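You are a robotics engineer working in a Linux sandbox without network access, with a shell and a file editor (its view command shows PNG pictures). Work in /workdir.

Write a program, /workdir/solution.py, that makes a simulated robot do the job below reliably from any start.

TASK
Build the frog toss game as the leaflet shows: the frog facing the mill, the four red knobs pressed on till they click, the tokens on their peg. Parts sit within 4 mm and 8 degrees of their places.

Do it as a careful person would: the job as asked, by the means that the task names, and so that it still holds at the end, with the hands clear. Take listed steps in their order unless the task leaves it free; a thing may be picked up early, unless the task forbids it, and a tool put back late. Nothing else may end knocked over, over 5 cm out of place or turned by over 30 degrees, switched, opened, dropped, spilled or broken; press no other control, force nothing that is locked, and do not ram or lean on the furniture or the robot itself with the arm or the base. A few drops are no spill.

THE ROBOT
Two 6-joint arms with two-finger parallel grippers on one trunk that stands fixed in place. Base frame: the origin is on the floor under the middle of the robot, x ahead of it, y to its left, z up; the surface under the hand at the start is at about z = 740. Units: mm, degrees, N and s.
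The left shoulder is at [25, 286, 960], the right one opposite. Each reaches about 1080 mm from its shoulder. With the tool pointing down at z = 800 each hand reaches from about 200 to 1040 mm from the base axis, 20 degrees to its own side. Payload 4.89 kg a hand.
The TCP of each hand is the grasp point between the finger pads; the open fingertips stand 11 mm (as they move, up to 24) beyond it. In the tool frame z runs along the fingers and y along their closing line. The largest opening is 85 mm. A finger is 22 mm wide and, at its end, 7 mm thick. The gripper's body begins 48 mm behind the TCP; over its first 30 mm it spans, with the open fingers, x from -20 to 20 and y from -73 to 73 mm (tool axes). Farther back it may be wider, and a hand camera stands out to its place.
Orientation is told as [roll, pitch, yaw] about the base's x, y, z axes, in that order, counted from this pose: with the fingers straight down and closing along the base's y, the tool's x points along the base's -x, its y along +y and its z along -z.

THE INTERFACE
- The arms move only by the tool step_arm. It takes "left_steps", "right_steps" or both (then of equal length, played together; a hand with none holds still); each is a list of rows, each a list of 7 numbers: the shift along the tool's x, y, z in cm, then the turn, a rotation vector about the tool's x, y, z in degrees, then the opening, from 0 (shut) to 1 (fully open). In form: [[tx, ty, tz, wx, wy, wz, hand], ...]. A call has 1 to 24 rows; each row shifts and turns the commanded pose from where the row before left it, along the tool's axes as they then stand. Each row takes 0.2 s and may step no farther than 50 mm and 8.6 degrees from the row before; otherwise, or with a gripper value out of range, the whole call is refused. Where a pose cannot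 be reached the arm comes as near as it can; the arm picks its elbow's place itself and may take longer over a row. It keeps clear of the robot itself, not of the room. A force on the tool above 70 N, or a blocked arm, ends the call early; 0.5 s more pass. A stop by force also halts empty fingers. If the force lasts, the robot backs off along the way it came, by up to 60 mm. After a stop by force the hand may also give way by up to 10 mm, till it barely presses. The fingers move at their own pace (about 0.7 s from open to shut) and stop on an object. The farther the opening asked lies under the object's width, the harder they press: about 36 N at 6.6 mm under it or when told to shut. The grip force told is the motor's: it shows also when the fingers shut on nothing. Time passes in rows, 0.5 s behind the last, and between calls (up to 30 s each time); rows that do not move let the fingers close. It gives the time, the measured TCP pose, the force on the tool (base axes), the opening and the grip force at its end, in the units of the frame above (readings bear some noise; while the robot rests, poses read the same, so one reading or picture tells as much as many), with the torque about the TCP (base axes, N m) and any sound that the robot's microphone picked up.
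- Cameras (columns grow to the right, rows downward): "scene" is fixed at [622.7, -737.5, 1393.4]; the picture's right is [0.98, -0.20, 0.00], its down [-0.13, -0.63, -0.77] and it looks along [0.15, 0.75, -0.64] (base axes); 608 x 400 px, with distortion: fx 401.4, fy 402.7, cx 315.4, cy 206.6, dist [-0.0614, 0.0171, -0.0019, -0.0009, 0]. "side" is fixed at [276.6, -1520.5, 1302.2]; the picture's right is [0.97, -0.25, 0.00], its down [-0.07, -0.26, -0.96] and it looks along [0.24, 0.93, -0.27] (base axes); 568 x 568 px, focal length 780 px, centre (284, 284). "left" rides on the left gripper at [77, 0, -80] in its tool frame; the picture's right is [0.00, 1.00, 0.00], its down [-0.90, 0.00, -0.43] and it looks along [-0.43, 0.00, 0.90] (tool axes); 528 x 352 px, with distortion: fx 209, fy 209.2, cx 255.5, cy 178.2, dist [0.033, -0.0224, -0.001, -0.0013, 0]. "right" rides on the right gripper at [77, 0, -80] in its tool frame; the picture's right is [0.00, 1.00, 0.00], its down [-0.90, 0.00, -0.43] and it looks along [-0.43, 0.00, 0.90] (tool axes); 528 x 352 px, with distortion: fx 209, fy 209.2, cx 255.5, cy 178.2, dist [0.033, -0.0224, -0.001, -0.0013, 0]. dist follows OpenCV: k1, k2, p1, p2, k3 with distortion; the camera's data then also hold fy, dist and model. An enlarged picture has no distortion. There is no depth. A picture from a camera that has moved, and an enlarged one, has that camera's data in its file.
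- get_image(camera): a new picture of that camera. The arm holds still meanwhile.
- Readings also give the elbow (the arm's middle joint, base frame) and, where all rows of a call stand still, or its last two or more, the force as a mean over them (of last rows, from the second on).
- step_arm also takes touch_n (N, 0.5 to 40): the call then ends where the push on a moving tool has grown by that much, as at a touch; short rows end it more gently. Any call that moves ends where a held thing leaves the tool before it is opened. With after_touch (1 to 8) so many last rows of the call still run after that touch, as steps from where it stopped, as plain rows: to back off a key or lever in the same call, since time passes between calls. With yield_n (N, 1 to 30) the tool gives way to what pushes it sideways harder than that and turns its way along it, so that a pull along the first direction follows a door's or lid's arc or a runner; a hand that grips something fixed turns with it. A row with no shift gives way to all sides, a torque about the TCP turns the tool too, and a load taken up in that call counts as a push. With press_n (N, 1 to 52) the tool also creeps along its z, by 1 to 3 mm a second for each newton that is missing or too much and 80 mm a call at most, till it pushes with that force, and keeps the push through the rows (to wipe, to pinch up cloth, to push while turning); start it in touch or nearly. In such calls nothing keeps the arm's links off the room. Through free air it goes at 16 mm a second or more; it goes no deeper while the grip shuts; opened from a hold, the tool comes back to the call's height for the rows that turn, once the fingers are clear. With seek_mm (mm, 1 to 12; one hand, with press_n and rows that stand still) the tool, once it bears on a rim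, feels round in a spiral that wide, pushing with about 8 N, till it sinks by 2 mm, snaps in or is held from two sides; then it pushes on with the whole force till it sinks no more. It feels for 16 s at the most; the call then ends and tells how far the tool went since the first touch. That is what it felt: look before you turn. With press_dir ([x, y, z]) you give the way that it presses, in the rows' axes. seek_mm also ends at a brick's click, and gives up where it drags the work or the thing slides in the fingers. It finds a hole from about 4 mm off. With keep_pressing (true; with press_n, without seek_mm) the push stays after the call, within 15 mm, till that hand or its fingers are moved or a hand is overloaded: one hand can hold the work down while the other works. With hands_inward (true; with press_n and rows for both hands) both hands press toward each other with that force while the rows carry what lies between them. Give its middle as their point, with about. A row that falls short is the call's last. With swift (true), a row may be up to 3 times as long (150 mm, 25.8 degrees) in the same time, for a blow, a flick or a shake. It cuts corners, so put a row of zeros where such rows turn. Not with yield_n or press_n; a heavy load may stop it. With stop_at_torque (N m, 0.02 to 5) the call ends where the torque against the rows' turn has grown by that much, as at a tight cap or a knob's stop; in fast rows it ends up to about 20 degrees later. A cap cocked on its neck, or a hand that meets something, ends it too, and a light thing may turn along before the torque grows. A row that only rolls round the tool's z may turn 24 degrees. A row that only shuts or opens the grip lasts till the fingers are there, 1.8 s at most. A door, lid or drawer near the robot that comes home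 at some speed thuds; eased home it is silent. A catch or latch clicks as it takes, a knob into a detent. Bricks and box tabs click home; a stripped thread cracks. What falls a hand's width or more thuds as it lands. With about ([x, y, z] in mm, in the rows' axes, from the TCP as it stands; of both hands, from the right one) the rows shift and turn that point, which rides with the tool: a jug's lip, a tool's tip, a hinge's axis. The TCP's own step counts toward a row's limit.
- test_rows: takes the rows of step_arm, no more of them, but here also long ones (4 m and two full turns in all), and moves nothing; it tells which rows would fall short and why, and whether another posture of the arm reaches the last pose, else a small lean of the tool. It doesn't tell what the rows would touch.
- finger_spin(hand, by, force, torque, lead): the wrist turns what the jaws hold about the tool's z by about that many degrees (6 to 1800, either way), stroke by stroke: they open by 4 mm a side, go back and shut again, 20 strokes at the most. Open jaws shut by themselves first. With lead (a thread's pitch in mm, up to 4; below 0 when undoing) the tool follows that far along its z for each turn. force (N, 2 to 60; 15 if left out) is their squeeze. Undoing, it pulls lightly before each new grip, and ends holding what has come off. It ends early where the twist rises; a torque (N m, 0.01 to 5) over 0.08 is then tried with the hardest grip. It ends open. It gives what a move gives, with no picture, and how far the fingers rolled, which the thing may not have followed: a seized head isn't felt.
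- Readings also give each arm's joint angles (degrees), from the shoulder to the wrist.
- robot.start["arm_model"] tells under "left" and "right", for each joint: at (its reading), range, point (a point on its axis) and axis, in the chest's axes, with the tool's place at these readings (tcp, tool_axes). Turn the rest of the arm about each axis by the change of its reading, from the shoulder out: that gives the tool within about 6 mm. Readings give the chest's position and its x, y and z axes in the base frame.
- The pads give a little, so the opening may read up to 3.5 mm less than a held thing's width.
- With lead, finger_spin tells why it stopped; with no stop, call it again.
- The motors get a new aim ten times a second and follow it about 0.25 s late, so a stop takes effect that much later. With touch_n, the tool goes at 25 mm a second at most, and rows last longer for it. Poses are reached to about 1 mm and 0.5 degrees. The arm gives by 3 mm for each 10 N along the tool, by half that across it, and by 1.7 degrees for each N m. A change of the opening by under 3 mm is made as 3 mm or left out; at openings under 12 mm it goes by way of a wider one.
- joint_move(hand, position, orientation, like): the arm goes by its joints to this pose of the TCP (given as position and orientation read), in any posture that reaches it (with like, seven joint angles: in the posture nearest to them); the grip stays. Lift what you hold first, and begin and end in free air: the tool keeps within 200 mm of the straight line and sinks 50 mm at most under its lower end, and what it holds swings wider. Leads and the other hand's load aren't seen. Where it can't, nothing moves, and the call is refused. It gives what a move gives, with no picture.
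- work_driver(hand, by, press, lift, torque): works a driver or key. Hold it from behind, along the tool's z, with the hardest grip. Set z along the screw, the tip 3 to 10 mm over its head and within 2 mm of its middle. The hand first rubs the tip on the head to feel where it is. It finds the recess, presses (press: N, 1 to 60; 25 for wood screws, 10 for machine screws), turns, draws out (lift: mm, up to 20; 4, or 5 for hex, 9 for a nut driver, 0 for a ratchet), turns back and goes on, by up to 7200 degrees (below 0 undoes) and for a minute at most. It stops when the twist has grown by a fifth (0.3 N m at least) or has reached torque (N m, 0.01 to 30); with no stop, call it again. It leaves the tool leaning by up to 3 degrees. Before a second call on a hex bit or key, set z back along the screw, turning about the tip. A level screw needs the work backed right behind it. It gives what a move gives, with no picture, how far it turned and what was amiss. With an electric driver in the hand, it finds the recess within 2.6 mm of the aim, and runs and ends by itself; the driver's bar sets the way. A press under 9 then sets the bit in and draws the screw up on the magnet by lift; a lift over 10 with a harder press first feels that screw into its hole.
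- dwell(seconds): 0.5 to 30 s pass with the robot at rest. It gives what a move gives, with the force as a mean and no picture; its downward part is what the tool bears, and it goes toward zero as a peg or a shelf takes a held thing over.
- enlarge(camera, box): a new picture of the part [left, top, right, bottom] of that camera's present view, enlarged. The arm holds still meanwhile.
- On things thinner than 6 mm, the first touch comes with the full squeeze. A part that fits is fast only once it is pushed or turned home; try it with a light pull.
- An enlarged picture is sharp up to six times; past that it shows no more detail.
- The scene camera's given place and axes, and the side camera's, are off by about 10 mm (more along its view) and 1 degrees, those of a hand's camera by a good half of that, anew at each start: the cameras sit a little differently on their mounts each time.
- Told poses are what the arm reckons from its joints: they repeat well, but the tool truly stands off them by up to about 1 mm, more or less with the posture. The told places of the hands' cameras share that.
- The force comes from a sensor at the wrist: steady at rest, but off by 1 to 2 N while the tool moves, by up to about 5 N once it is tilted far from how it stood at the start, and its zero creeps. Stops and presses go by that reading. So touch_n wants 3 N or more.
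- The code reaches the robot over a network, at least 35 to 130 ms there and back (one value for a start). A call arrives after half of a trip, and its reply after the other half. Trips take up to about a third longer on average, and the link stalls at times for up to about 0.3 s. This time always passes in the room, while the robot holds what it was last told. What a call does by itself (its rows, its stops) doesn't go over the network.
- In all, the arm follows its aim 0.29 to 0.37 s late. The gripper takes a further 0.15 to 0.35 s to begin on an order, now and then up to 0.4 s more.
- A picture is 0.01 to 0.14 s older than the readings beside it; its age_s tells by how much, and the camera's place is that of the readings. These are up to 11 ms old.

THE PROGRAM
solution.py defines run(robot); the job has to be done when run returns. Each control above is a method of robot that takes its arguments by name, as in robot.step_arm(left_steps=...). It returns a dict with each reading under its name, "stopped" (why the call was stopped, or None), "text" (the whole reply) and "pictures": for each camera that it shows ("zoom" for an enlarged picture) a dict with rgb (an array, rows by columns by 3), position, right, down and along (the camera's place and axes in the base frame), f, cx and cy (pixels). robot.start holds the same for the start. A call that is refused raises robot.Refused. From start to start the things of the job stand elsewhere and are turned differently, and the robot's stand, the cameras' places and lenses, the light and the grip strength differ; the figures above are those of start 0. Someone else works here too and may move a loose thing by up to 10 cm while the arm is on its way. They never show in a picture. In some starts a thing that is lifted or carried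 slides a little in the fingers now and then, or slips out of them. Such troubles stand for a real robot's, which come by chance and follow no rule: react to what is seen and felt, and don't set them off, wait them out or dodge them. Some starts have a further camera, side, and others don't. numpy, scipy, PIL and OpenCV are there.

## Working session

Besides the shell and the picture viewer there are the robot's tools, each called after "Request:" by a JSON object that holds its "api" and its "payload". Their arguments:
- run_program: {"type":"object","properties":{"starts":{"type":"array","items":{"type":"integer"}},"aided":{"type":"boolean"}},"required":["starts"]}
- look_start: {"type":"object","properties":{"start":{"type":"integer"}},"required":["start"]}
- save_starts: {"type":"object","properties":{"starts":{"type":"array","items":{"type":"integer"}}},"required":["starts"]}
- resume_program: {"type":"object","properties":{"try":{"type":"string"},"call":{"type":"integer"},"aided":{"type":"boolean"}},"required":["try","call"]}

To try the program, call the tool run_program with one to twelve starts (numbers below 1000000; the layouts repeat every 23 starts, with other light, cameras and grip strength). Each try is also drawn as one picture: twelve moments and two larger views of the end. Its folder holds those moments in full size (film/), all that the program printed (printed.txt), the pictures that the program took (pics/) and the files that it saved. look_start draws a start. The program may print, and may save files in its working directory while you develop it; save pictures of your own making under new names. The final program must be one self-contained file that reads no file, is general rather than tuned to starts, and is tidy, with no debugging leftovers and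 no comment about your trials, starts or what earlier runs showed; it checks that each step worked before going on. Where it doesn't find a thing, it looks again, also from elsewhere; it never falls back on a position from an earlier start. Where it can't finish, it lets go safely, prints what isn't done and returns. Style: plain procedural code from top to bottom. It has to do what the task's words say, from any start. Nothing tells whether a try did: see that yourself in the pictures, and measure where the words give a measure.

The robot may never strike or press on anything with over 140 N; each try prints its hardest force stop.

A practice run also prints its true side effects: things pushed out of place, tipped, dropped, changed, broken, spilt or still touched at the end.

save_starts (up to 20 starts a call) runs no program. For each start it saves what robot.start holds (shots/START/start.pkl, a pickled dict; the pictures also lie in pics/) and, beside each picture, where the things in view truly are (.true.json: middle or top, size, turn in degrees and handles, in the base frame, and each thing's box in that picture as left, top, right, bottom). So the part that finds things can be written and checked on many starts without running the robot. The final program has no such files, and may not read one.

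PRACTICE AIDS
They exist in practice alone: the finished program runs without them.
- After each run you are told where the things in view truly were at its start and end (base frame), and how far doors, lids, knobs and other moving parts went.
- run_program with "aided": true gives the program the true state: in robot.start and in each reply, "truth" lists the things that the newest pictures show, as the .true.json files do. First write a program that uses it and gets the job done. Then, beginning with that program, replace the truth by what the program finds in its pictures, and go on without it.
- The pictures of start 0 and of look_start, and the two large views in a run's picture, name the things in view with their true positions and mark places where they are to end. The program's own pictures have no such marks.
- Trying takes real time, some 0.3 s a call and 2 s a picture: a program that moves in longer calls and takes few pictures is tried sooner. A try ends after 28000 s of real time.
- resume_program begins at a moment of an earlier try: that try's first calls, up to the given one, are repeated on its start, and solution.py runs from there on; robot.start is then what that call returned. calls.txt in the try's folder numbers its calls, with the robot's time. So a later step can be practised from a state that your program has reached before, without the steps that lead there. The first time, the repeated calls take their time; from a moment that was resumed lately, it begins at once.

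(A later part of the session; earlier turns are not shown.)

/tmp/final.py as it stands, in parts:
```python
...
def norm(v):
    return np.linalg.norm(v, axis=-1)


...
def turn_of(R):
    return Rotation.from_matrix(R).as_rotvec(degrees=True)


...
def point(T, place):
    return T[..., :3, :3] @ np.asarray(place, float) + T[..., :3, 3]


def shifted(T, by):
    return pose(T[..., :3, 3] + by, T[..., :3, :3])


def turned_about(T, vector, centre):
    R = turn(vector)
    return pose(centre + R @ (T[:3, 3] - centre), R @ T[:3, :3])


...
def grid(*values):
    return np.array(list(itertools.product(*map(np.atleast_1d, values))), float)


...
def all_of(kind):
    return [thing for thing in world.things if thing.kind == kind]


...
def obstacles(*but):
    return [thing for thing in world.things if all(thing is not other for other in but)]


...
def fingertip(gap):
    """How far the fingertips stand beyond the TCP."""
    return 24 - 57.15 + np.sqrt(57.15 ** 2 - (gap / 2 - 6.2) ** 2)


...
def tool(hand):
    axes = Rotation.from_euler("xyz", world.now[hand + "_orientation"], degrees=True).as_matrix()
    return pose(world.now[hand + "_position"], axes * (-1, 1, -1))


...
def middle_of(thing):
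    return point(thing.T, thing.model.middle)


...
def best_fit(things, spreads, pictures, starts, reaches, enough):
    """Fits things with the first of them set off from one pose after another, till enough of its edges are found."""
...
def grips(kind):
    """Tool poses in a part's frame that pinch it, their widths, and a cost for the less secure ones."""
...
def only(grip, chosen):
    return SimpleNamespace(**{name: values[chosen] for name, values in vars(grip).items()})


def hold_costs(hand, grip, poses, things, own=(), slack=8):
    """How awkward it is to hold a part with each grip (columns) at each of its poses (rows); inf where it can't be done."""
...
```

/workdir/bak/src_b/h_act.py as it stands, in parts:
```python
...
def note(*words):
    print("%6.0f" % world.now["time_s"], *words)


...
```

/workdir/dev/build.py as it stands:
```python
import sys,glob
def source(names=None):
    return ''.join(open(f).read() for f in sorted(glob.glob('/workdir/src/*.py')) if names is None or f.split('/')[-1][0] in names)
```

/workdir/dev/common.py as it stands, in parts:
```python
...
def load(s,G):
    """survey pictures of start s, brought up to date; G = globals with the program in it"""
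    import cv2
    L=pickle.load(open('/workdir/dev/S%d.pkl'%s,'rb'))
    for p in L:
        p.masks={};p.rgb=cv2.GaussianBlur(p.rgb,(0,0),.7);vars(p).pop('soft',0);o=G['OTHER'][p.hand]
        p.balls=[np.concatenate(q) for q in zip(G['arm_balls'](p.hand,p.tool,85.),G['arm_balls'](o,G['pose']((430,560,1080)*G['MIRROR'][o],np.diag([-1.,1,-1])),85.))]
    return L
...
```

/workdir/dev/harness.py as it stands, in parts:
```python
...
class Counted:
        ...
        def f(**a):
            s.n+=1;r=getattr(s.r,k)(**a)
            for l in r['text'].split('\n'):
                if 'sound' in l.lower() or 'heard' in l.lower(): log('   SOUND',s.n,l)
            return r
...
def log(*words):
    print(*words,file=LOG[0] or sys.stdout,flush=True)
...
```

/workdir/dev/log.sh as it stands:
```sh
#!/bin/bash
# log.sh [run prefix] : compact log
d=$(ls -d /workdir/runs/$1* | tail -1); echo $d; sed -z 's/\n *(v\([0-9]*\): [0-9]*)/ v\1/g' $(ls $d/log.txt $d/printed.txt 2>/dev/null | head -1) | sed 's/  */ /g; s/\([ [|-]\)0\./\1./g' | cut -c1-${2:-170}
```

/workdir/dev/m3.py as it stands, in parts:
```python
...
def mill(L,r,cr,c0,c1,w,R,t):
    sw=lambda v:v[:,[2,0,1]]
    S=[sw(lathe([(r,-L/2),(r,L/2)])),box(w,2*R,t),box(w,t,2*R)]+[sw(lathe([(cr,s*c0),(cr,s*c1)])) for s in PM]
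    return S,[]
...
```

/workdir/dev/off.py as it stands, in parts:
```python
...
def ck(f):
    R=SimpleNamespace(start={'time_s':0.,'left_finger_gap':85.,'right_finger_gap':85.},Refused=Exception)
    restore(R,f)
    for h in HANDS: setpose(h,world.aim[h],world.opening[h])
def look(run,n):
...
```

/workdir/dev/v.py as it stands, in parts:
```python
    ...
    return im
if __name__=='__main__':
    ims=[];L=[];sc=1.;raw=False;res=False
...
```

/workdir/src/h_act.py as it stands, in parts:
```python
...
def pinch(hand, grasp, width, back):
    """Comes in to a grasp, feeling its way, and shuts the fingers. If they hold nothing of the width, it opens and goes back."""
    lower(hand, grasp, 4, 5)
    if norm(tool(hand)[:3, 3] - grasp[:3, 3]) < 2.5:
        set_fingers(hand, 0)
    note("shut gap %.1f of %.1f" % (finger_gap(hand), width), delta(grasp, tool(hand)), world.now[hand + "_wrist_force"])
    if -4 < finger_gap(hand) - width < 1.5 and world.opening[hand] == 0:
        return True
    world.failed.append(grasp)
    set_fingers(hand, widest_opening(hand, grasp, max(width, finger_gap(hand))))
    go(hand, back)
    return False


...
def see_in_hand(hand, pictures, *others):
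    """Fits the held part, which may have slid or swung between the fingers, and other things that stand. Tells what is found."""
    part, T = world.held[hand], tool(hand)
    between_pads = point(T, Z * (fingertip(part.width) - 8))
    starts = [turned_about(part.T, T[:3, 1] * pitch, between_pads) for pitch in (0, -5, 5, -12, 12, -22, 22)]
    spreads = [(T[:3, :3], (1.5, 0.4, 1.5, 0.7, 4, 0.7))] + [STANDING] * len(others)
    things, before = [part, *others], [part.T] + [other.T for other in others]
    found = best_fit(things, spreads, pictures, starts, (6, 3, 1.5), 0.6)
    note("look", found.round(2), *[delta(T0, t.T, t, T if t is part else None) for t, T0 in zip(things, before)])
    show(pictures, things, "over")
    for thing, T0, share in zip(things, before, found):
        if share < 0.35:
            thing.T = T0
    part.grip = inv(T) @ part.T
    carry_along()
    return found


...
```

View /workdir/m.png

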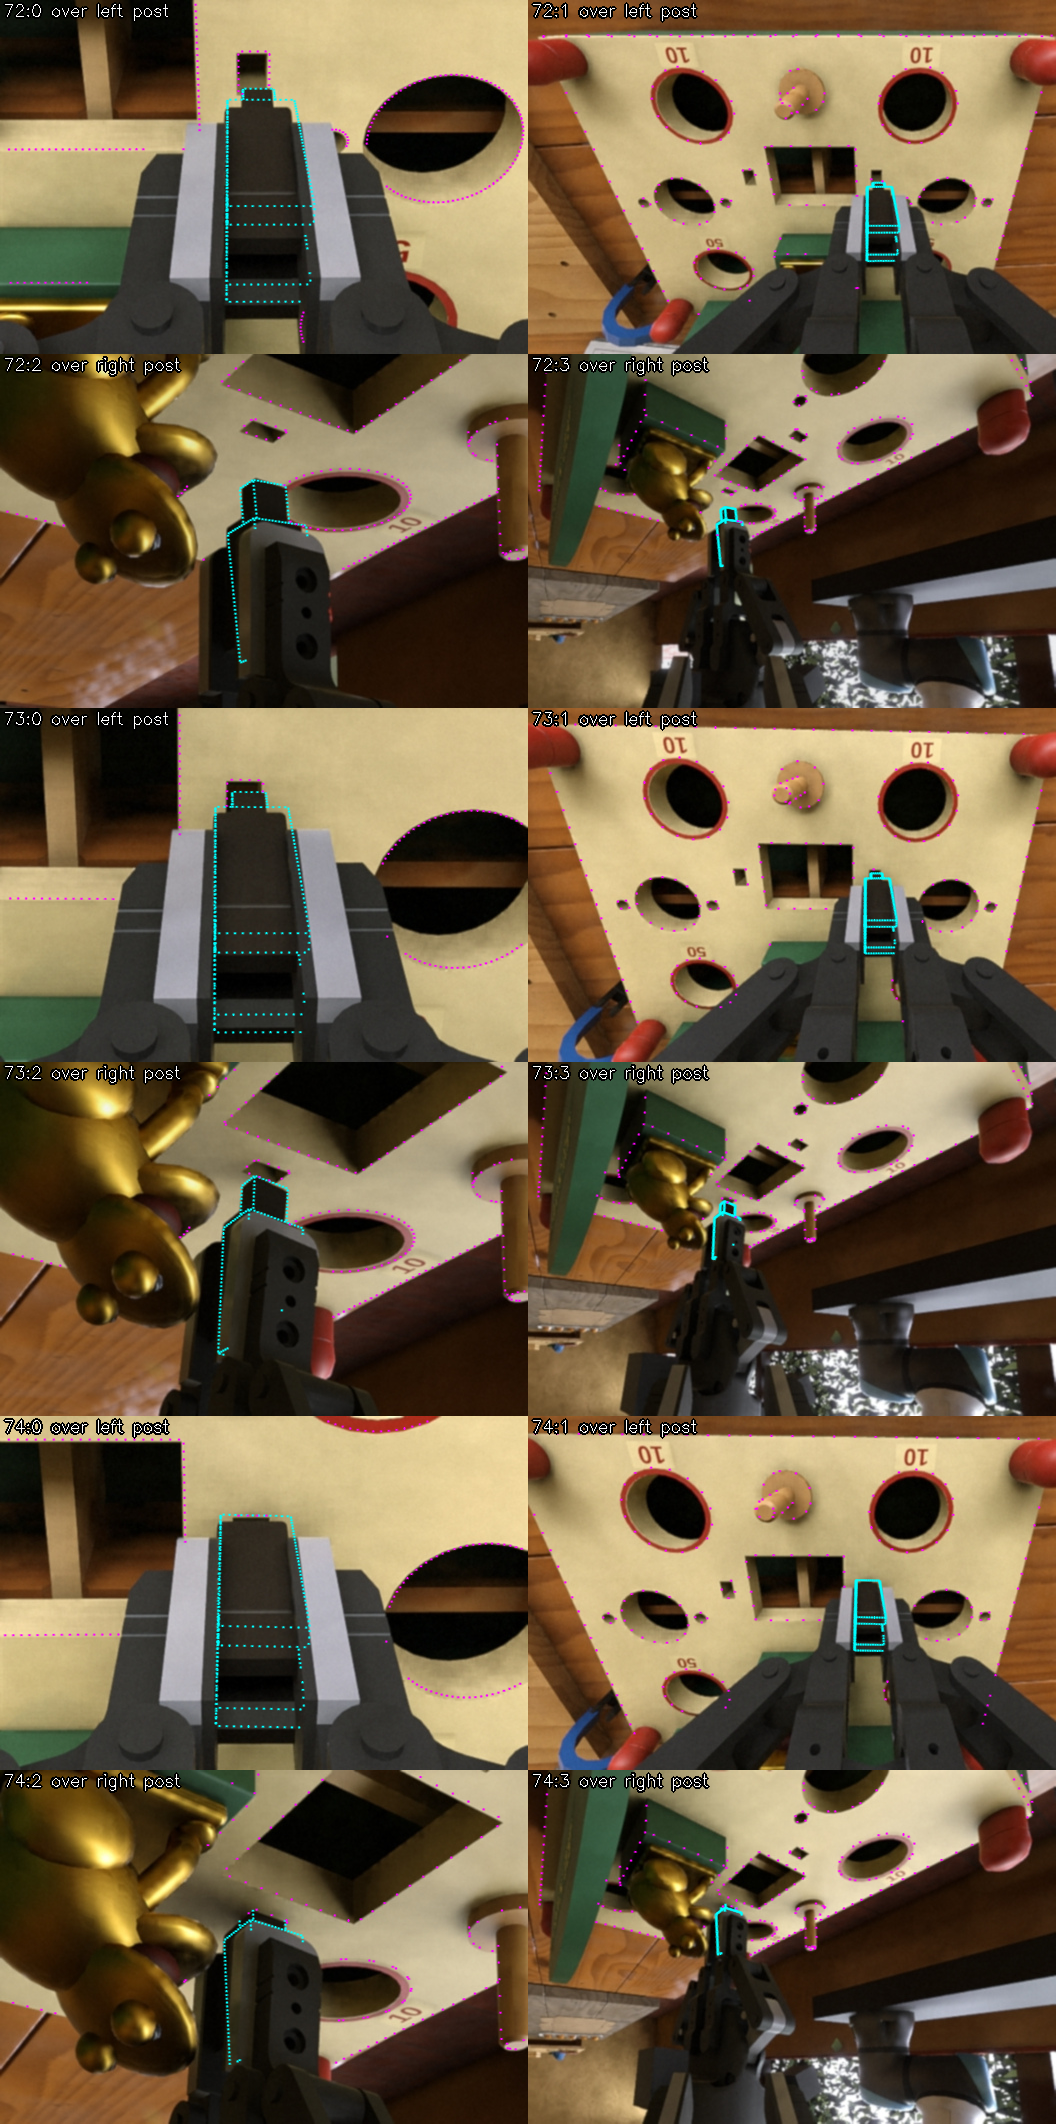

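```bash
cd /workdir; cat > dev/r1.py <<'E'
exec(open('/workdir/dev/off.py').read())
import sys
run=sys.argv[1];n0=int(sys.argv[2]);ns=list(map(int,sys.argv[3:]))
# nominal grip from the hover look
for n in ns:
    pics,(part,base),label=look(run,n)
    hand=min(HANDS,key=lambda h:min([norm(p.tool[:3,3]-middle_of(part)) for p in pics if p.hand==h]))
    T=[p for p in pics if p.hand==hand][0].tool
    g=inv(T)@part.T
    # remove pitch
    pitch=np.degrees(np.arctan2(g[0,2],-g[2,2]));pitch=(pitch+7.5)%15-7.5
    print(n,hand,'grip',g[:3,3],'pitch',pitch)
    bp=point(T,Z*(fingertip(part.width)-8))
    T0=turned_about(part.T,T[:3,1]*pitch,bp);B=base.T
    spreads=[(T[:3,:3],(1.5,.4,1.5,.7,4,.7)),STANDING]
    for p in (0,-5,5,-12,12):
      for dx,dz in ((0,0),(-2,2)):
        part.T=shifted(turned_about(T0,T[:3,1]*p,bp),T[:3,0]*dx+T[:3,2]*dz);base.T=B
        for r in (6,3,1.5): f=fit([part,base],spreads,pics,r)
        g=inv(T)@part.T;print('  ',p,dx,f.round(2),g[:3,3],'%.1f'%np.degrees(np.arctan2(g[0,2],-g[2,2])))
E
OMP_NUM_THREADS=1 python dev/r1.py 022_start72 0 72 73 74
```

```text
72 left grip [ 0.58  0.18 40.12] pitch 7.084293407338961
   0 0 [0.59 0.81] [ 0.62  0.18 40.07] 7.1
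   0 -2 [0.59 0.82] [ 0.57  0.06 40.07] 7.2
   -5 0 [0.6  0.82] [ 0.59  0.09 40.06] 7.1
   -5 -2 [0.59 0.82] [ 0.58  0.11 40.07] 7.1
   5 0 [0.61 0.81] [ 0.36  0.33 40.19] 9.5
   5 -2 [0.68 0.8 ] [ 1.05  0.34 40.79] 0.4
   -12 0 [0.62 0.82] [ 0.42  0.13 40.22] 9.3
   -12 -2 [0.59 0.82] [ 0.58  0.08 40.06] 7.2
   12 0 [0.64 0.81] [ 5.6   0.31 40.18] -0.6
   12 -2 [0.54 0.81] [ 3.38  0.36 40.74] -8.2
73 left grip [ 0.66 -0.01 40.39] pitch 4.502605833746486
   0 0 [0.6  0.88] [ 0.69  0.06 40.35] 4.5
   0 -2 [0.67 0.88] [ 0.96  0.1  40.7 ] 0.5
   -5 0 [0.59 0.88] [ 0.7  -0.06 40.35] 4.5
   -5 -2 [0.6  0.88] [ 0.67 -0.07 40.32] 4.6
   5 0 [0.6  0.88] [ 0.68  0.09 40.33] 4.6
   5 -2 [0.48 0.88] [ 2.67  0.08 41.8 ] -8.9
   -12 0 [0.6  0.88] [ 0.68 -0.04 40.35] 4.5
   -12 -2 [0.6  0.88] [ 0.67 -0.05 40.31] 4.6
   12 0 [0.49 0.88] [ 5.18 -0.29 39.19] -11.7
   12 -2 [0.54 0.88] [ 3.44  0.18 40.88] -8.7
74 left grip [ 0.05  0.23 40.39] pitch 7.115062686775188
   0 0 [0.54 0.84] [ 0.83  0.07 39.97] 4.9
   0 -2 [0.57 0.85] [-1.6  -0.   41.12] 10.7
   -5 0 [0.58 0.85] [-0.02  0.09 40.1 ] 7.8
   -5 -2 [0.57 0.85] [-1.61  0.04 41.14] 10.7
   5 0 [0.56 0.85] [-0.08 -0.06 40.12] 7.8
   5 -2 [0.55 0.84] [ 4.4   0.44 41.42] -10.8
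   -12 0 [0.58 0.85] [-0.9   0.3  40.11] 11.1
   -12 -2 [0.58 0.86] [-1.68  0.1  41.19] 10.7
   12 0 [0.53 0.85] [ 8.51  0.39 36.25] -16.1
   12 -2 [0.51 0.85] [ 4.85  0.14 41.53] -12.5
```

```bash
cd /workdir; cat > dev/r2.py <<'E'
"""benchmark of the in-hand fit on saved first looks"""
exec(open('/workdir/dev/off.py').read())
import re
def first_looks(run):
    L=open(glob.glob('/workdir/runs/%s*/log.txt'%run)[0]).read();L=re.sub(r'\n *\(v(\d+): \d+\)',r' v\1',L).split('\n');out=[];fresh=False
    for l in L:
        if 'shut gap' in l: fresh=True
        if ' look ' in l and fresh:
            fresh=False;d=re.findall(r'\[([^\]]*)\]',l)[1].replace('|',' ').replace('-',' -').split();out.append((int(l.split(' v')[-1]),np.array(d,float)))
    return out
def case(run,n,d):
    pics,things,label=look(run,n);part=things[0]
    hand=min(HANDS,key=lambda h:min([norm(p.tool[:3,3]-middle_of(part)) for p in pics if p.hand==h]))
    T=[p for p in pics if p.hand==hand][0].tool;R=T[:3,:3]
    prior=shifted(turned_about(part.T,-R@d[3:],middle_of(part)),-R@d[:3])
    return pics,things,T,prior
def strategy(name,pics,things,T):
    part=things[0];bp=point(T,Z*(fingertip(part.width)-8))
    spreads=[(T[:3,:3],(1.5,.4,1.5,.7,4,.7))]+[STANDING]*(len(things)-1)
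    if name=='old':
        return best_fit(things,spreads,pics,[turned_about(part.T,T[:3,1]*p,bp) for p in (0,-5,5,-12,12,-22,22)],(6,3,1.5),.6)
    if name=='new':
        starts=[shifted(turned_about(part.T,T[:3,1]*p,bp),-Z*s) for p in (0,-5,5,-11,11,-20,20) for s in (0,3.5)]
        return best_fit(things,spreads,pics,starts,(2.5,1.5) if part.kind in SMALL else (6,3,1.5),.72)
if __name__=='__main__':
  for run in sys.argv[1:]:
    for n,d in first_looks(run):
        pics,things,T,prior=case(run,n,d);part=things[0];keep=[t.T for t in things];row=[]
        bp=point(T,Z*(fingertip(part.width)-8))
        for name in ('old','new'):
          for pitch,slide in ((0,0),(7,3)):
            for t,k in zip(things,keep): t.T=k
            part.T=shifted(turned_about(prior,T[:3,1]*pitch,bp),Z*slide);t0=time.process_time()
            f=strategy(name,pics,things,T)
            dd=(point(part.T,part.model.middle)-point(prior,part.model.middle))@T[:3,:3];r=turn_of(part.T[:3,:3]@prior[:3,:3].T)@T[:3,:3]
            row.append('%.2f x%4.1f z%4.1f p%5.1f %2.0fs'%(f[0],dd[0],dd[2],r[1],time.process_time()-t0))
        print(run[-2:],'%3d %-6s%3.0f'%(n,part.kind[:6],part.width),' | '.join(row),flush=True)
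E
(OMP_NUM_THREADS=1 python dev/r2.py 022_start70 022_start72 > /tmp/a.txt 2>&1 &  OMP_NUM_THREADS=1 python dev/r2.py 022_start71 022_start73 > /tmp/b.txt 2>&1; wait); sort -k3,3 -s /tmp/a.txt /tmp/b.txt
```

```text
70  50 back b  8 0.89 x 0.3 z 0.8 p -1.7  0s | 0.89 x 0.3 z 0.8 p -1.7  1s | 0.89 x 0.3 z 0.8 p -1.7  0s | 0.89 x 0.3 z 0.8 p -1.7  1s
72  62 back b  8 0.91 x-0.3 z 0.3 p -0.8  0s | 0.91 x-0.3 z 0.3 p -0.8  1s | 0.91 x-0.3 z 0.3 p -0.8  0s | 0.91 x-0.3 z 0.3 p -0.8  1s
71  60 back b  8 0.90 x 0.1 z 0.5 p -0.3  0s | 0.90 x 0.1 z 0.5 p -0.3  1s | 0.90 x 0.1 z 0.5 p -0.3  0s | 0.90 x 0.1 z 0.5 p -0.3  1s
73  58 back b  8 0.92 x 0.5 z 0.2 p -1.1  0s | 0.92 x 0.5 z 0.2 p -1.1  1s | 0.92 x 0.5 z 0.2 p -1.1  0s | 0.92 x 0.5 z 0.2 p -1.1  1s
70  71 bridge 14 0.84 x-0.3 z 0.5 p  0.8  0s | 0.84 x-0.3 z 0.5 p  0.8  0s | 0.84 x-0.3 z 0.5 p  0.8  0s | 0.84 x-0.3 z 0.5 p  0.8  1s
70  76 bridge 14 0.84 x 0.3 z 0.8 p  2.1  0s | 0.84 x 0.3 z 0.8 p  2.1  0s | 0.84 x 0.3 z 0.8 p  2.2  0s | 0.84 x 0.3 z 0.8 p  2.2  0s
72 100 bridge 14 0.84 x-0.3 z 0.3 p -0.8  0s | 0.62 x-0.9 z 0.6 p  9.6  0s | 0.84 x-0.3 z 0.3 p -0.8  0s | 0.84 x-0.2 z 0.3 p -0.8  1s
72 105 bridge 14 0.84 x 0.1 z 4.8 p  0.8  0s | 0.52 x 2.4 z-0.3 p -3.8  2s | 0.84 x 0.1 z 4.8 p  0.8  0s | 0.84 x 0.1 z 4.8 p  0.8  1s
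71  92 bridge 58 0.88 x-0.7 z 0.4 p -0.4  0s | 0.88 x-0.7 z 0.4 p -0.4  0s | 0.88 x-0.7 z 0.4 p -0.4  0s | 0.88 x-0.7 z 0.4 p -0.4  0s
71  93 bridge 14 0.85 x-0.4 z 0.4 p -0.2  0s | 0.86 x-0.4 z 0.4 p -0.2  0s | 0.85 x-0.4 z 0.4 p -0.2  0s | 0.84 x-0.4 z 0.4 p -0.1  0s
71  99 bridge 14 0.86 x-0.4 z 0.8 p  1.4  0s | 0.86 x-0.4 z 0.8 p  1.4  0s | 0.86 x-0.4 z 0.8 p  1.4  0s | 0.86 x-0.4 z 0.8 p  1.4  0s
73  88 bridge 14 0.86 x-0.5 z 0.6 p  1.2  0s | 0.86 x-0.5 z 0.6 p  1.2  0s | 0.85 x-0.5 z 0.5 p  1.2  0s | 0.86 x-0.4 z 0.5 p  1.2  0s
73  93 bridge 14 0.85 x-0.6 z-0.2 p  1.2  0s | 0.85 x-0.6 z-0.2 p  1.2  0s | 0.85 x-0.6 z-0.2 p  1.2  0s | 0.74 x-0.6 z-0.3 p  3.0  0s
70  15 deck   44 0.85 x-0.0 z-0.1 p -0.2  0s | 0.84 x-0.0 z-0.1 p -0.2  1s | 0.85 x-0.0 z-0.1 p -0.2  0s | 0.84 x-0.0 z-0.1 p -0.2  1s
72  16 deck   44 0.83 x 0.4 z-0.9 p  0.2  0s | 0.83 x 0.4 z-0.9 p  0.2  1s | 0.83 x 0.4 z-0.9 p  0.2  0s | 0.83 x 0.4 z-0.9 p  0.2  1s
71  16 deck   44 0.81 x 0.3 z-0.0 p  0.1  0s | 0.81 x 0.3 z 0.0 p  0.1  1s | 0.81 x 0.3 z-0.0 p  0.1  0s | 0.81 x 0.3 z 0.0 p  0.1  1s
73  21 deck   44 0.85 x 0.4 z-0.5 p  0.1  0s | 0.85 x 0.5 z-0.4 p  0.1  1s | 0.85 x 0.4 z-0.5 p  0.1  0s | 0.85 x 0.5 z-0.4 p  0.1  1s
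70  45 frog   31 0.66 x 0.2 z 0.3 p -0.2  0s | 0.66 x 0.2 z 0.3 p -0.2  0s | 0.66 x 0.2 z 0.3 p -0.2  3s | 0.66 x 0.2 z 0.3 p -0.2  3s
72  57 frog   31 0.61 x 1.2 z-1.0 p  0.2  0s | 0.61 x 1.2 z-1.0 p  0.2  0s | 0.61 x 1.2 z-1.0 p  0.2  3s | 0.61 x 1.2 z-1.0 p  0.3  3s
71  54 frog   31 0.47 x-0.4 z 1.5 p -6.6  2s | 0.48 x 0.6 z-1.5 p  2.7  2s | 0.53 x-1.9 z 3.7 p  5.2  3s | 0.46 x 0.8 z-1.6 p  2.7  3s
73  53 frog   31 0.64 x 0.7 z-0.3 p -0.3  0s | 0.63 x 0.7 z-0.3 p -0.3  0s | 0.64 x 0.7 z-0.3 p -0.3  3s | 0.64 x 0.7 z-0.3 p -0.3  3s
70  22 knob   19 0.72 x-0.7 z 1.2 p  0.9  0s | 0.69 x-0.4 z 0.9 p  0.8  0s | 0.72 x-0.7 z 1.1 p  0.7  1s | 0.74 x-0.9 z 1.3 p  0.8  1s
70  28 knob   19 0.83 x-0.1 z 0.3 p  0.4  0s | 0.83 x-0.1 z 0.3 p  0.4  0s | 0.85 x-0.1 z 0.3 p  0.4  0s | 0.84 x-0.1 z 0.3 p  0.4  0s
70  34 knob   19 0.81 x-0.6 z 0.5 p  2.1  0s | 0.82 x-0.6 z 0.5 p  2.1  0s | 0.81 x-0.6 z 0.5 p  2.1  0s | 0.81 x-0.6 z 0.5 p  2.2  0s
70  40 knob   19 0.77 x-0.4 z 0.7 p  0.8  0s | 0.77 x-0.4 z 0.7 p  0.8  0s | 0.76 x-0.3 z 0.7 p  0.8  0s | 0.77 x-0.4 z 0.7 p  1.3  0s
72  28 knob   19 0.70 x-0.0 z 0.4 p  0.3  0s | 0.69 x 0.0 z 0.4 p  0.2  0s | 0.70 x-0.0 z 0.4 p  0.3  2s | 0.68 x 0.3 z 0.3 p -1.0  1s
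72  34 knob   19 0.82 x 1.3 z-0.8 p  0.5  0s | 0.83 x 1.3 z-0.8 p  0.5  0s | 0.82 x 1.3 z-0.8 p  0.5  0s | 0.83 x 1.3 z-0.8 p  0.5  0s
72  42 knob   19 0.74 x 0.3 z 0.5 p  0.8  0s | 0.74 x 0.3 z 0.5 p  0.8  0s | 0.72 x 0.3 z 0.5 p  0.7  2s | 0.73 x 0.3 z 0.5 p  0.7  2s
72  47 knob   19 0.87 x-0.4 z 1.7 p -0.3  0s | 0.61 x 2.0 z-1.7 p  3.0  0s | 0.87 x-0.4 z 1.7 p -0.2  0s | 0.86 x-0.4 z 1.7 p -0.3  0s
71  26 knob   19 0.79 x 0.4 z 0.1 p -0.7  0s | 0.80 x 0.4 z 0.1 p -0.7  0s | 0.80 x 0.4 z 0.1 p -0.7  0s | 0.79 x 0.4 z 0.1 p -0.7  0s
71  32 knob   19 0.87 x-1.0 z 1.4 p  1.1  0s | 0.86 x-1.0 z 1.5 p  1.1  0s | 0.87 x-1.0 z 1.4 p  1.1  0s | 0.86 x-1.0 z 1.4 p  1.1  0s
71  37 knob   19 0.85 x 0.1 z 0.4 p  1.5  0s | 0.83 x 0.1 z 0.4 p  1.6  0s | 0.83 x 0.1 z 0.4 p  1.6  0s | 0.75 x-0.4 z 0.1 p  2.0  0s
71  43 knob   19 0.80 x 0.2 z 0.6 p -2.0  0s | 0.81 x 0.2 z 0.6 p -2.0  0s | 0.79 x 0.2 z 0.6 p -2.0  0s | 0.80 x 0.1 z 0.6 p -1.8  0s
73  30 knob   19 0.79 x 0.0 z-0.8 p -1.0  0s | 0.79 x 0.0 z-0.8 p -1.0  0s | 0.78 x 0.0 z-0.8 p -1.1  0s | 0.79 x 0.0 z-0.8 p -1.0  0s
73  35 knob   19 0.84 x-0.7 z 0.0 p  0.4  0s | 0.83 x-0.7 z 0.0 p  0.4  0s | 0.84 x-0.6 z 0.0 p  0.3  0s | 0.84 x-0.7 z 0.0 p  0.4  0s
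73  40 knob   19 0.85 x-0.3 z 0.4 p  2.0  0s | 0.84 x-0.3 z 0.4 p  2.0  0s | 0.85 x-0.3 z 0.4 p  2.0  0s | 0.85 x-0.4 z 0.4 p  2.0  0s
73  46 knob   19 0.86 x-0.3 z 0.8 p  0.6  0s | 0.86 x-0.3 z 0.8 p  0.7  0s | 0.86 x-0.3 z 0.7 p  0.7  0s | 0.86 x-0.3 z 0.8 p  0.7  0s
70   3 long d  6 0.67 x 0.1 z 0.3 p  1.2  0s | 0.66 x 0.0 z 0.3 p  1.2  1s | 0.67 x 0.1 z 0.3 p  1.2  5s | 0.67 x 0.0 z 0.3 p  1.2  5s
72   3 long d  6 0.93 x-2.2 z 0.1 p  0.2  0s | 0.93 x-2.2 z 0.1 p  0.2  1s | 0.93 x-2.2 z 0.1 p  0.2  0s | 0.93 x-2.2 z 0.1 p  0.2  1s
71   4 long d  6 0.94 x-2.6 z 0.1 p -0.2  0s | 0.63 x-3.7 z-1.9 p  4.0  0s | 0.94 x-2.6 z 0.1 p -0.2  0s | 0.93 x-2.6 z 0.1 p -0.2  1s
73   3 long d  6 0.91 x-1.4 z-0.0 p  0.2  0s | 0.91 x-1.4 z-0.0 p  0.2  1s | 0.91 x-1.4 z-0.0 p  0.2  0s | 0.91 x-1.4 z-0.0 p  0.2  1s
70  66 mill   27 0.76 x 0.7 z-0.5 p  0.7  0s | 0.76 x 0.7 z-0.5 p  0.7  0s | 0.76 x 0.7 z-0.5 p  0.7  0s | 0.76 x 0.7 z-0.5 p  0.7  0s
72  94 mill   27 0.55 x-0.3 z 0.7 p -0.1  2s | 0.69 x 0.0 z-0.6 p  0.0  0s | 0.60 x 0.0 z-0.1 p  1.1  2s | 0.69 x 0.0 z-0.6 p  0.0  3s
71  87 mill   27 0.61 x-0.1 z-0.2 p  0.6  0s | 0.61 x-0.1 z-0.3 p  0.7  2s | 0.62 x-0.1 z-0.2 p  0.7  2s | 0.61 x-0.1 z-0.2 p  0.7  2s
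73  83 mill   27 0.65 x 0.6 z-0.7 p  0.9  0s | 0.64 x 0.5 z-0.7 p  0.9  0s | 0.65 x 0.5 z-0.7 p  0.9  2s | 0.65 x 0.5 z-0.7 p  0.9  2s
70  56 post   16 0.67 x 0.3 z-1.1 p -1.0  0s | 0.66 x 0.3 z-1.1 p -1.0  0s | 0.65 x 0.3 z-1.1 p -1.0  2s | 0.66 x 0.3 z-1.1 p -1.0  2s
70  61 post   16 0.66 x 0.7 z-0.7 p -1.3  0s | 0.66 x 0.7 z-0.6 p -1.3  0s | 0.67 x 0.6 z-0.6 p -1.2  2s | 0.67 x 0.6 z-0.6 p -1.3  2s
72  72 post   12 0.59 x 2.7 z-1.3 p-12.2  2s | 0.68 x 1.0 z-0.9 p -0.3  0s | 0.67 x 1.0 z-0.9 p -0.3  2s | 0.67 x 1.0 z-0.9 p -0.3  2s
72  83 post   16 0.67 x 1.1 z-0.8 p -0.3  0s | 0.66 x 1.1 z-0.8 p -0.5  0s | 0.66 x 1.1 z-0.8 p -0.3  2s | 0.67 x 1.1 z-0.8 p -0.3  2s
72  89 post   12 0.70 x 0.1 z 0.0 p -0.2  0s | 0.67 x 0.1 z 0.1 p -0.2  0s | 0.72 x-0.0 z 0.1 p -0.1  2s | 0.72 x-0.0 z 0.1 p -0.1  2s
71  66 post   16 0.59 x 0.6 z-0.7 p -0.6  2s | 0.59 x 0.6 z-0.7 p -0.6  2s | 0.59 x 0.6 z-0.7 p -0.6  2s | 0.59 x 0.6 z-0.7 p -0.6  2s
71  72 post   12 0.62 x 1.5 z-2.1 p -3.3  0s | 0.63 x 1.5 z-2.2 p -3.4  0s | 0.63 x 0.7 z-1.0 p -0.1  2s | 0.66 x 0.7 z-1.0 p -0.3  2s
73  64 post   12 0.62 x-1.4 z-0.6 p  4.4  0s | 0.60 x-1.4 z-0.6 p  4.2  0s | 0.71 x 0.1 z-0.6 p -0.4  2s | 0.70 x 0.1 z-0.6 p -0.0  2s
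73  78 post   16 0.63 x 0.2 z-1.5 p  1.0  0s | 0.62 x 0.2 z-1.5 p  1.0  0s | 0.62 x 0.2 z-1.5 p  1.0  2s | 0.63 x 0.2 z-1.4 p  0.9  2s
70   9 short   6 0.87 x-0.7 z 0.7 p -0.3  0s | 0.87 x-0.7 z 0.7 p -0.3  0s | 0.87 x-0.7 z 0.7 p -0.3  0s | 0.87 x-0.7 z 0.7 p -0.3  0s
72  10 short   6 0.93 x-0.2 z 0.2 p -0.5  0s | 0.93 x-0.2 z 0.2 p -0.5  1s | 0.93 x-0.2 z 0.2 p -0.5  0s | 0.93 x-0.2 z 0.2 p -0.5  1s
71  10 short   6 0.94 x 0.8 z 0.3 p -1.5  0s | 0.64 x-0.4 z-2.3 p  0.8  0s | 0.94 x 0.8 z 0.3 p -1.5  0s | 0.94 x 0.8 z 0.3 p -1.5  1s
73  11 short   6 0.89 x-1.6 z 0.9 p  0.0  0s | 0.89 x-1.6 z 0.9 p  0.0  0s | 0.89 x-1.6 z 0.9 p  0.0  0s | 0.89 x-1.6 z 0.9 p  0.0  0s
70  82 token  32 0.66 x 0.5 z-0.2 p -4.1  0s | 0.65 x 0.5 z-0.2 p -4.1  0s | 0.66 x 0.4 z-0.2 p -4.1  2s | 0.66 x 0.4 z-0.2 p -4.1  2s
70  88 token  32 0.67 x 0.4 z-0.0 p -3.8  0s | 0.68 x 0.4 z-0.0 p -3.8  0s | 0.69 x 0.3 z-0.0 p -3.9  2s | 0.67 x 0.3 z-0.0 p -3.9  2s
70  93 token  32 0.72 x 0.7 z 0.2 p -2.7  0s | 0.71 x 0.7 z 0.2 p -2.7  0s | 0.71 x 0.7 z 0.2 p -2.7  2s | 0.71 x 0.7 z 0.2 p -2.7  2s
72 110 token  32 0.79 x 0.6 z-0.2 p -1.0  0s | 0.79 x 0.6 z-0.2 p -1.0  0s | 0.79 x 0.6 z-0.2 p -1.0  0s | 0.79 x 0.6 z-0.2 p -1.0  0s
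72 115 token  32 0.70 x 1.1 z 0.0 p -2.6  0s | 0.70 x 1.1 z 0.0 p -2.6  0s | 0.70 x 1.1 z 0.0 p -2.6  2s | 0.70 x 1.1 z-0.0 p -2.6  2s
72 120 token  32 0.76 x-0.1 z-0.6 p  0.1  0s | 0.76 x-0.1 z-0.6 p  0.1  0s | 0.76 x-0.1 z-0.6 p  0.1  0s | 0.76 x 0.0 z-0.6 p -0.0  0s
71 104 token  32 0.75 x 0.1 z-0.4 p -1.5  0s | 0.75 x 0.1 z-0.4 p -1.5  0s | 0.75 x 0.1 z-0.3 p -1.6  0s | 0.76 x 0.1 z-0.3 p -1.6  1s
71 111 token  32 0.68 x 0.7 z-0.7 p -2.3  0s | 0.67 x 0.7 z-0.7 p -2.3  0s | 0.66 x 0.7 z-0.7 p -2.2  2s | 0.67 x 0.7 z-0.7 p -2.3  2s
73  98 token  32 0.74 x 0.2 z-1.2 p -1.0  0s | 0.73 x 0.2 z-1.2 p -1.0  0s | 0.73 x 0.2 z-1.2 p -1.0  0s | 0.73 x 0.2 z-1.2 p -1.0  0s
73 103 token  32 0.75 x 0.1 z-1.1 p -0.5  0s | 0.74 x 0.1 z-1.1 p -0.5  0s | 0.75 x 0.1 z-1.0 p -0.6  0s | 0.74 x 0.1 z-1.0 p -0.5  0s
73 108 token  32 0.80 x 0.2 z 0.0 p -1.4  0s | 0.80 x 0.2 z 0.0 p -1.4  0s | 0.80 x 0.2 z 0.0 p -1.4  0s | 0.80 x 0.2 z 0.0 p -1.4  0s
```

```bash
cd /workdir; python - <<'E'
p='src/h_act.py';s=open(p).read()
old=s[s.index("    starts = [turned_about(part.T, T[:3, 1] * pitch, between_pads)"):s.index('    note("look", found.round(2)')]
new='''    starts = [shifted(turned_about(part.T, T[:3, 1] * pitch, between_pads), -Z * slide)
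              for pitch, slide in grid((0, -5, 5, -11, 11, -20, 20), (0, 3.5))]
    spreads = [(T[:3, :3], (1.5, 0.4, 1.5, 0.7, 4, 0.7))] + [STANDING] * len(others)
    things, before = [part, *others], [part.T] + [other.T for other in others]
    found = best_fit(things, spreads, pictures, starts, (2.5, 1.5) if part.kind in SMALL else (6, 3, 1.5), 0.72)
'''
s=s.replace(old,new);open(p,'w').write(s)
E
dev/log.sh 022_start70 100 | grep -A6 "SET mill"; cat > dev/r3.py <<'E'
exec(open('/workdir/dev/off.py').read())
ck(sys.argv[1]);mill=all_of('mill')[0]
g=grips('mill');print(len(g.T),np.unique(g.width))
tips=point(g.T,Z*fingertip(27));m=(g.width<30)
print(np.unique(np.c_[tips[m][:,2].round(),g.T[m][:,2,2].round(2)],axis=0)[:30])
grip = only(g, (g.width < 30) & (tips[:, 2] < -16) & (g.T[:, 2, 2] < -0.8));print(len(grip.T))
for z in (-16,-14,-12,-9):
  grip = only(g, (g.width < 30) & (tips[:, 2] < z) & (g.T[:, 2, 2] < -0.8))
  for slack in (16,12,8):
    print(z,slack,len(grip.T),[hold_costs(h,grip,mill.T@HALF_TURN,obstacles(mill),slack=slack).min(initial=99) for h in HANDS])
E
ls runs/022_start70/ck* | sort -V | tr '\n' ' '
```

```text
 862 SET mill .74 [ .52 .27 .70 |-14.43 -.09 -.17] [.6 .8] v69
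--- call 742 cpu 141 mem 640
--- call 742 cpu 141 mem 640
--- call 742 cpu 141 mem 640
--- call 742 cpu 141 mem 640
 862 PLAN bridge right seat cost 1.3 width 14 tilts 0 0 [ 771. -390. 768.]
 873 hover bridge right found .94 [ .09 .39 .21 |-.47 -.03 .13] open 38.0 v70
runs/022_start70/ck114.pkl runs/022_start70/ck122.pkl runs/022_start70/ck184.pkl runs/022_start70/ck193.pkl runs/022_start70/ck247.pkl runs/022_start70/ck257.pkl runs/022_start70/ck332.pkl runs/022_start70/ck340.pkl runs/022_start70/ck383.pkl runs/022_start70/ck389.pkl runs/022_start70/ck396.pkl runs/022_start70/ck442.pkl runs/022_start70/ck448.pkl runs/022_start70/ck454.pkl runs/022_start70/ck481.pkl runs/022_start70/ck487.pkl runs/022_start70/ck498.pkl runs/022_start70/ck504.pkl runs/022_start70/ck536.pkl runs/022_start70/ck542.pkl runs/022_start70/ck548.pkl runs/022_start70/ck573.pkl runs/022_start70/ck581.pkl runs/022_start70/ck634.pkl runs/022_start70/ck642.pkl runs/022_start70/ck671.pkl runs/022_start70/ck679.pkl runs/022_start70/ck708.pkl runs/022_start70/ck715.pkl runs/022_start70/ck742.pkl runs/022_start70/ck750.pkl runs/022_start70/ck780.pkl runs/022_start70/ck787.pkl runs/022_start70/ck828.pkl runs/022_start70/ck835.pkl runs/022_start70/ck887.pkl runs/022_start70/ck895.pkl runs/022_start70/ck929.pkl runs/022_start70/ck937.pkl 
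```

```bash
cd /workdir; OMP_NUM_THREADS=1 python dev/r3.py 022_start70/ck742.pkl 2>&1 | head -60; OMP_NUM_THREADS=1 python dev/v.py 022_start70 69:0,2 68:0,2 x1.3
```

```text
1616 [27.2 42. ]
[[-20.    -0.97]
 [-19.    -1.  ]
 [-19.    -0.97]
 [-17.    -0.97]
 [-17.    -0.87]
 [-16.    -0.87]
 [-16.    -0.71]
 [-15.    -0.97]
 [-15.    -0.5 ]
 [-14.    -1.  ]
 [-14.    -0.97]
 [-14.    -0.87]
 [-13.    -0.97]
 [-13.    -0.87]
 [-13.    -0.71]
 [-13.    -0.5 ]
 [-13.    -0.26]
 [-12.    -1.  ]
 [-12.    -0.97]
 [-12.    -0.87]
 [-12.    -0.71]
 [-12.    -0.26]
 [-11.    -0.97]
 [-11.    -0.71]
 [-11.    -0.5 ]
 [-11.    -0.26]
 [-11.     0.  ]
 [-10.    -1.  ]
 [-10.    -0.97]
 [-10.    -0.87]]
22
-16 16 22 [np.float64(99.0), np.float64(99.0)]
-16 12 22 [np.float64(99.0), np.float64(99.0)]
-16 8 22 [np.float64(99.0), np.float64(99.0)]
-14 16 40 [np.float64(99.0), np.float64(99.0)]
-14 12 40 [np.float64(99.0), np.float64(99.0)]
-14 8 40 [np.float64(99.0), np.float64(99.0)]
-12 16 70 [np.float64(99.0), np.float64(99.0)]
-12 12 70 [np.float64(99.0), np.float64(99.0)]
-12 8 70 [np.float64(1.6523752596390233), np.float64(1.657289093261072)]
-9 16 108 [np.float64(1.3653826852996662), np.float64(1.3705560991092458)]
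-9 12 108 [np.float64(1.3307594961773908), np.float64(1.335673329799449)]
-9 8 108 [np.float64(1.250408658441873), np.float64(1.255322492063939)]
```

View /workdir/m.png

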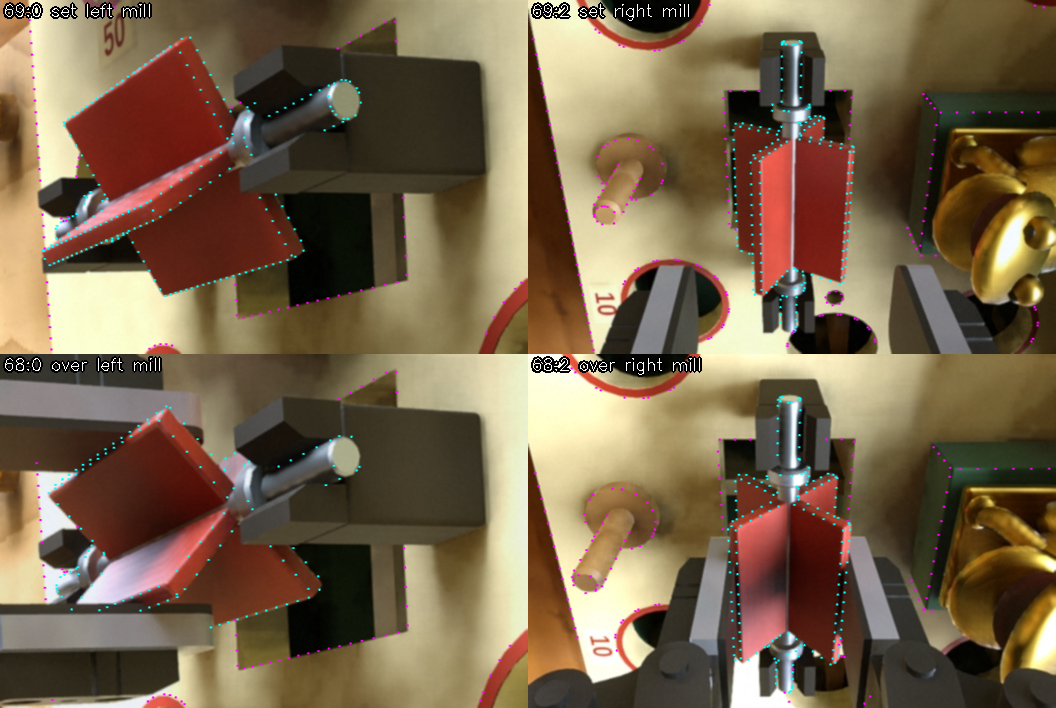

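```bash
cd /workdir; python - <<'E'
import json,glob
for s in (0,1,2,3):
    f=glob.glob(f'/workdir/shots/{s}/pics/*scene*.true.json')[0];d=json.load(open(f))
    if s==0: print(d.keys(),{k:v for k,v in d.items() if k!='things'})
    for t in d['things']:
        if 'mill' in t['name'] and 'post' not in t['name'] or (s==0 and t['name'] in('brass token','red corner knob')): print(t)
E
ls pics start0/pics | head -30; grep -h "SET mill" runs/0{17,18,19,20,21,22}*/printed.txt runs/022*/log.txt | cut -c1-90
```

```text
dict_keys(['time_s', 'things']) {'time_s': 0.0}
{'name': 'red paddle mill', 'centre': [740.0, -162.0, 770.0], 'size': [92.0, 28.0, 28.0], 'yaw': -86.0, 'tilt': 0, 'foot_top_z': [756.0, 784.0], 'box': [308, 240, 326, 273]}
{'name': 'brass token', 'centre': [573.0, -130.0, 769.0], 'size': [32.0, 32.0, 7.0], 'yaw': -90.0, 'tilt': 0, 'foot_top_z': [766.0, 773.0], 'box': [226, 250, 243, 264]}
{'name': 'brass token', 'centre': [573.0, -205.0, 769.0], 'size': [32.0, 32.0, 7.0], 'yaw': -90.0, 'tilt': 0, 'foot_top_z': [766.0, 773.0], 'box': [228, 277, 245, 292]}
{'name': 'brass token', 'centre': [573.0, -280.0, 769.0], 'size': [32.0, 32.0, 7.0], 'yaw': -90.0, 'tilt': 0, 'foot_top_z': [766.0, 773.0], 'box': [230, 308, 248, 325]}
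{'name': 'red corner knob', 'centre': [607.0, -330.0, 765.0], 'size': [19.0, 19.0, 25.0], 'yaw': -3.0, 'tilt': 88, 'foot_top_z': [755.0, 775.0], 'box': [254, 332, 269, 344]}
{'name': 'red corner knob', 'centre': [505.0, -245.0, 753.0], 'size': [19.0, 19.0, 25.0], 'yaw': -160.0, 'tilt': 0, 'foot_top_z': [740.0, 765.0], 'box': [198, 306, 209, 320]}
{'name': 'red paddle mill', 'centre': [874.0, -246.0, 770.0], 'size': [92.0, 28.0, 28.0], 'yaw': 70.0, 'tilt': 0, 'foot_top_z': [756.0, 784.0], 'box': [302, 164, 318, 177]}
{'name': 'red paddle mill', 'centre': [812.0, -310.0, 762.0], 'size': [92.0, 28.0, 28.0], 'yaw': 108.0, 'tilt': 25, 'foot_top_z': [729.0, 795.0], 'box': [383, 290, 411, 315]}
{'name': 'red paddle mill', 'centre': [812.0, -414.0, 757.0], 'size': [92.0, 28.0, 28.0], 'yaw': 94.0, 'tilt': 9, 'foot_top_z': [736.0, 778.0], 'box': [508, 257, 543, 280]}
pics:

start0/pics:
000_left.json
000_left.png
000_right.json
000_right.png
000_scene.json
000_scene.png
000_side.json
000_side.png
  802 SET mill 0.77 [ 0.14 -0.39  0.78 |14.80 -0.04 -0.05] [0.4 0.8]
  830 SET mill 0.69 [-0.28  0.45  0.85 |-0.32 -0.23 -0.12] [0.6 1. ]
 1510 SET mill 0.68 [-0.14  0.17  0.86 |-3.77 -0.04 -0.21] [0.3 0.9]
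 1104 SET mill 0.67 [-0.08  0.37  0.53 |-14.77  0.13 -0.30] [0.6 0.6]
  894 SET mill 0.76 [ 0.05  0.35  0.85 |-1.29  0.05 -0.11] [0.4 0.9]
 1017 SET mill 0.71 [-0.74  0.16  0.71 |-0.02 -0.05  0.54] [0.9 0.7]
  840 SET mill 0.41 [-0.03 -0.16  0.48 |-7.75 -0.39  0.71] [0.6 0.7]
  862 SET mill 0.74 [ 0.52  0.27  0.70 |-14.43 -0.09 -0.17] [0.6 0.8]
 1284 SET mill 0.62 [-0.32  0.67  0.62 |-15.19 -0.06 -0.06] [0.8 0.7]
 1142 SET mill 0.75 [-0.04  0.66  0.58 |-9.06  0.10 -0.26] [0.8 0.6]
  884 SET mill 0.71 [ 0.19  0.37  0.57 |-5.13 -0.05  0.28] [0.6 0.6]
```

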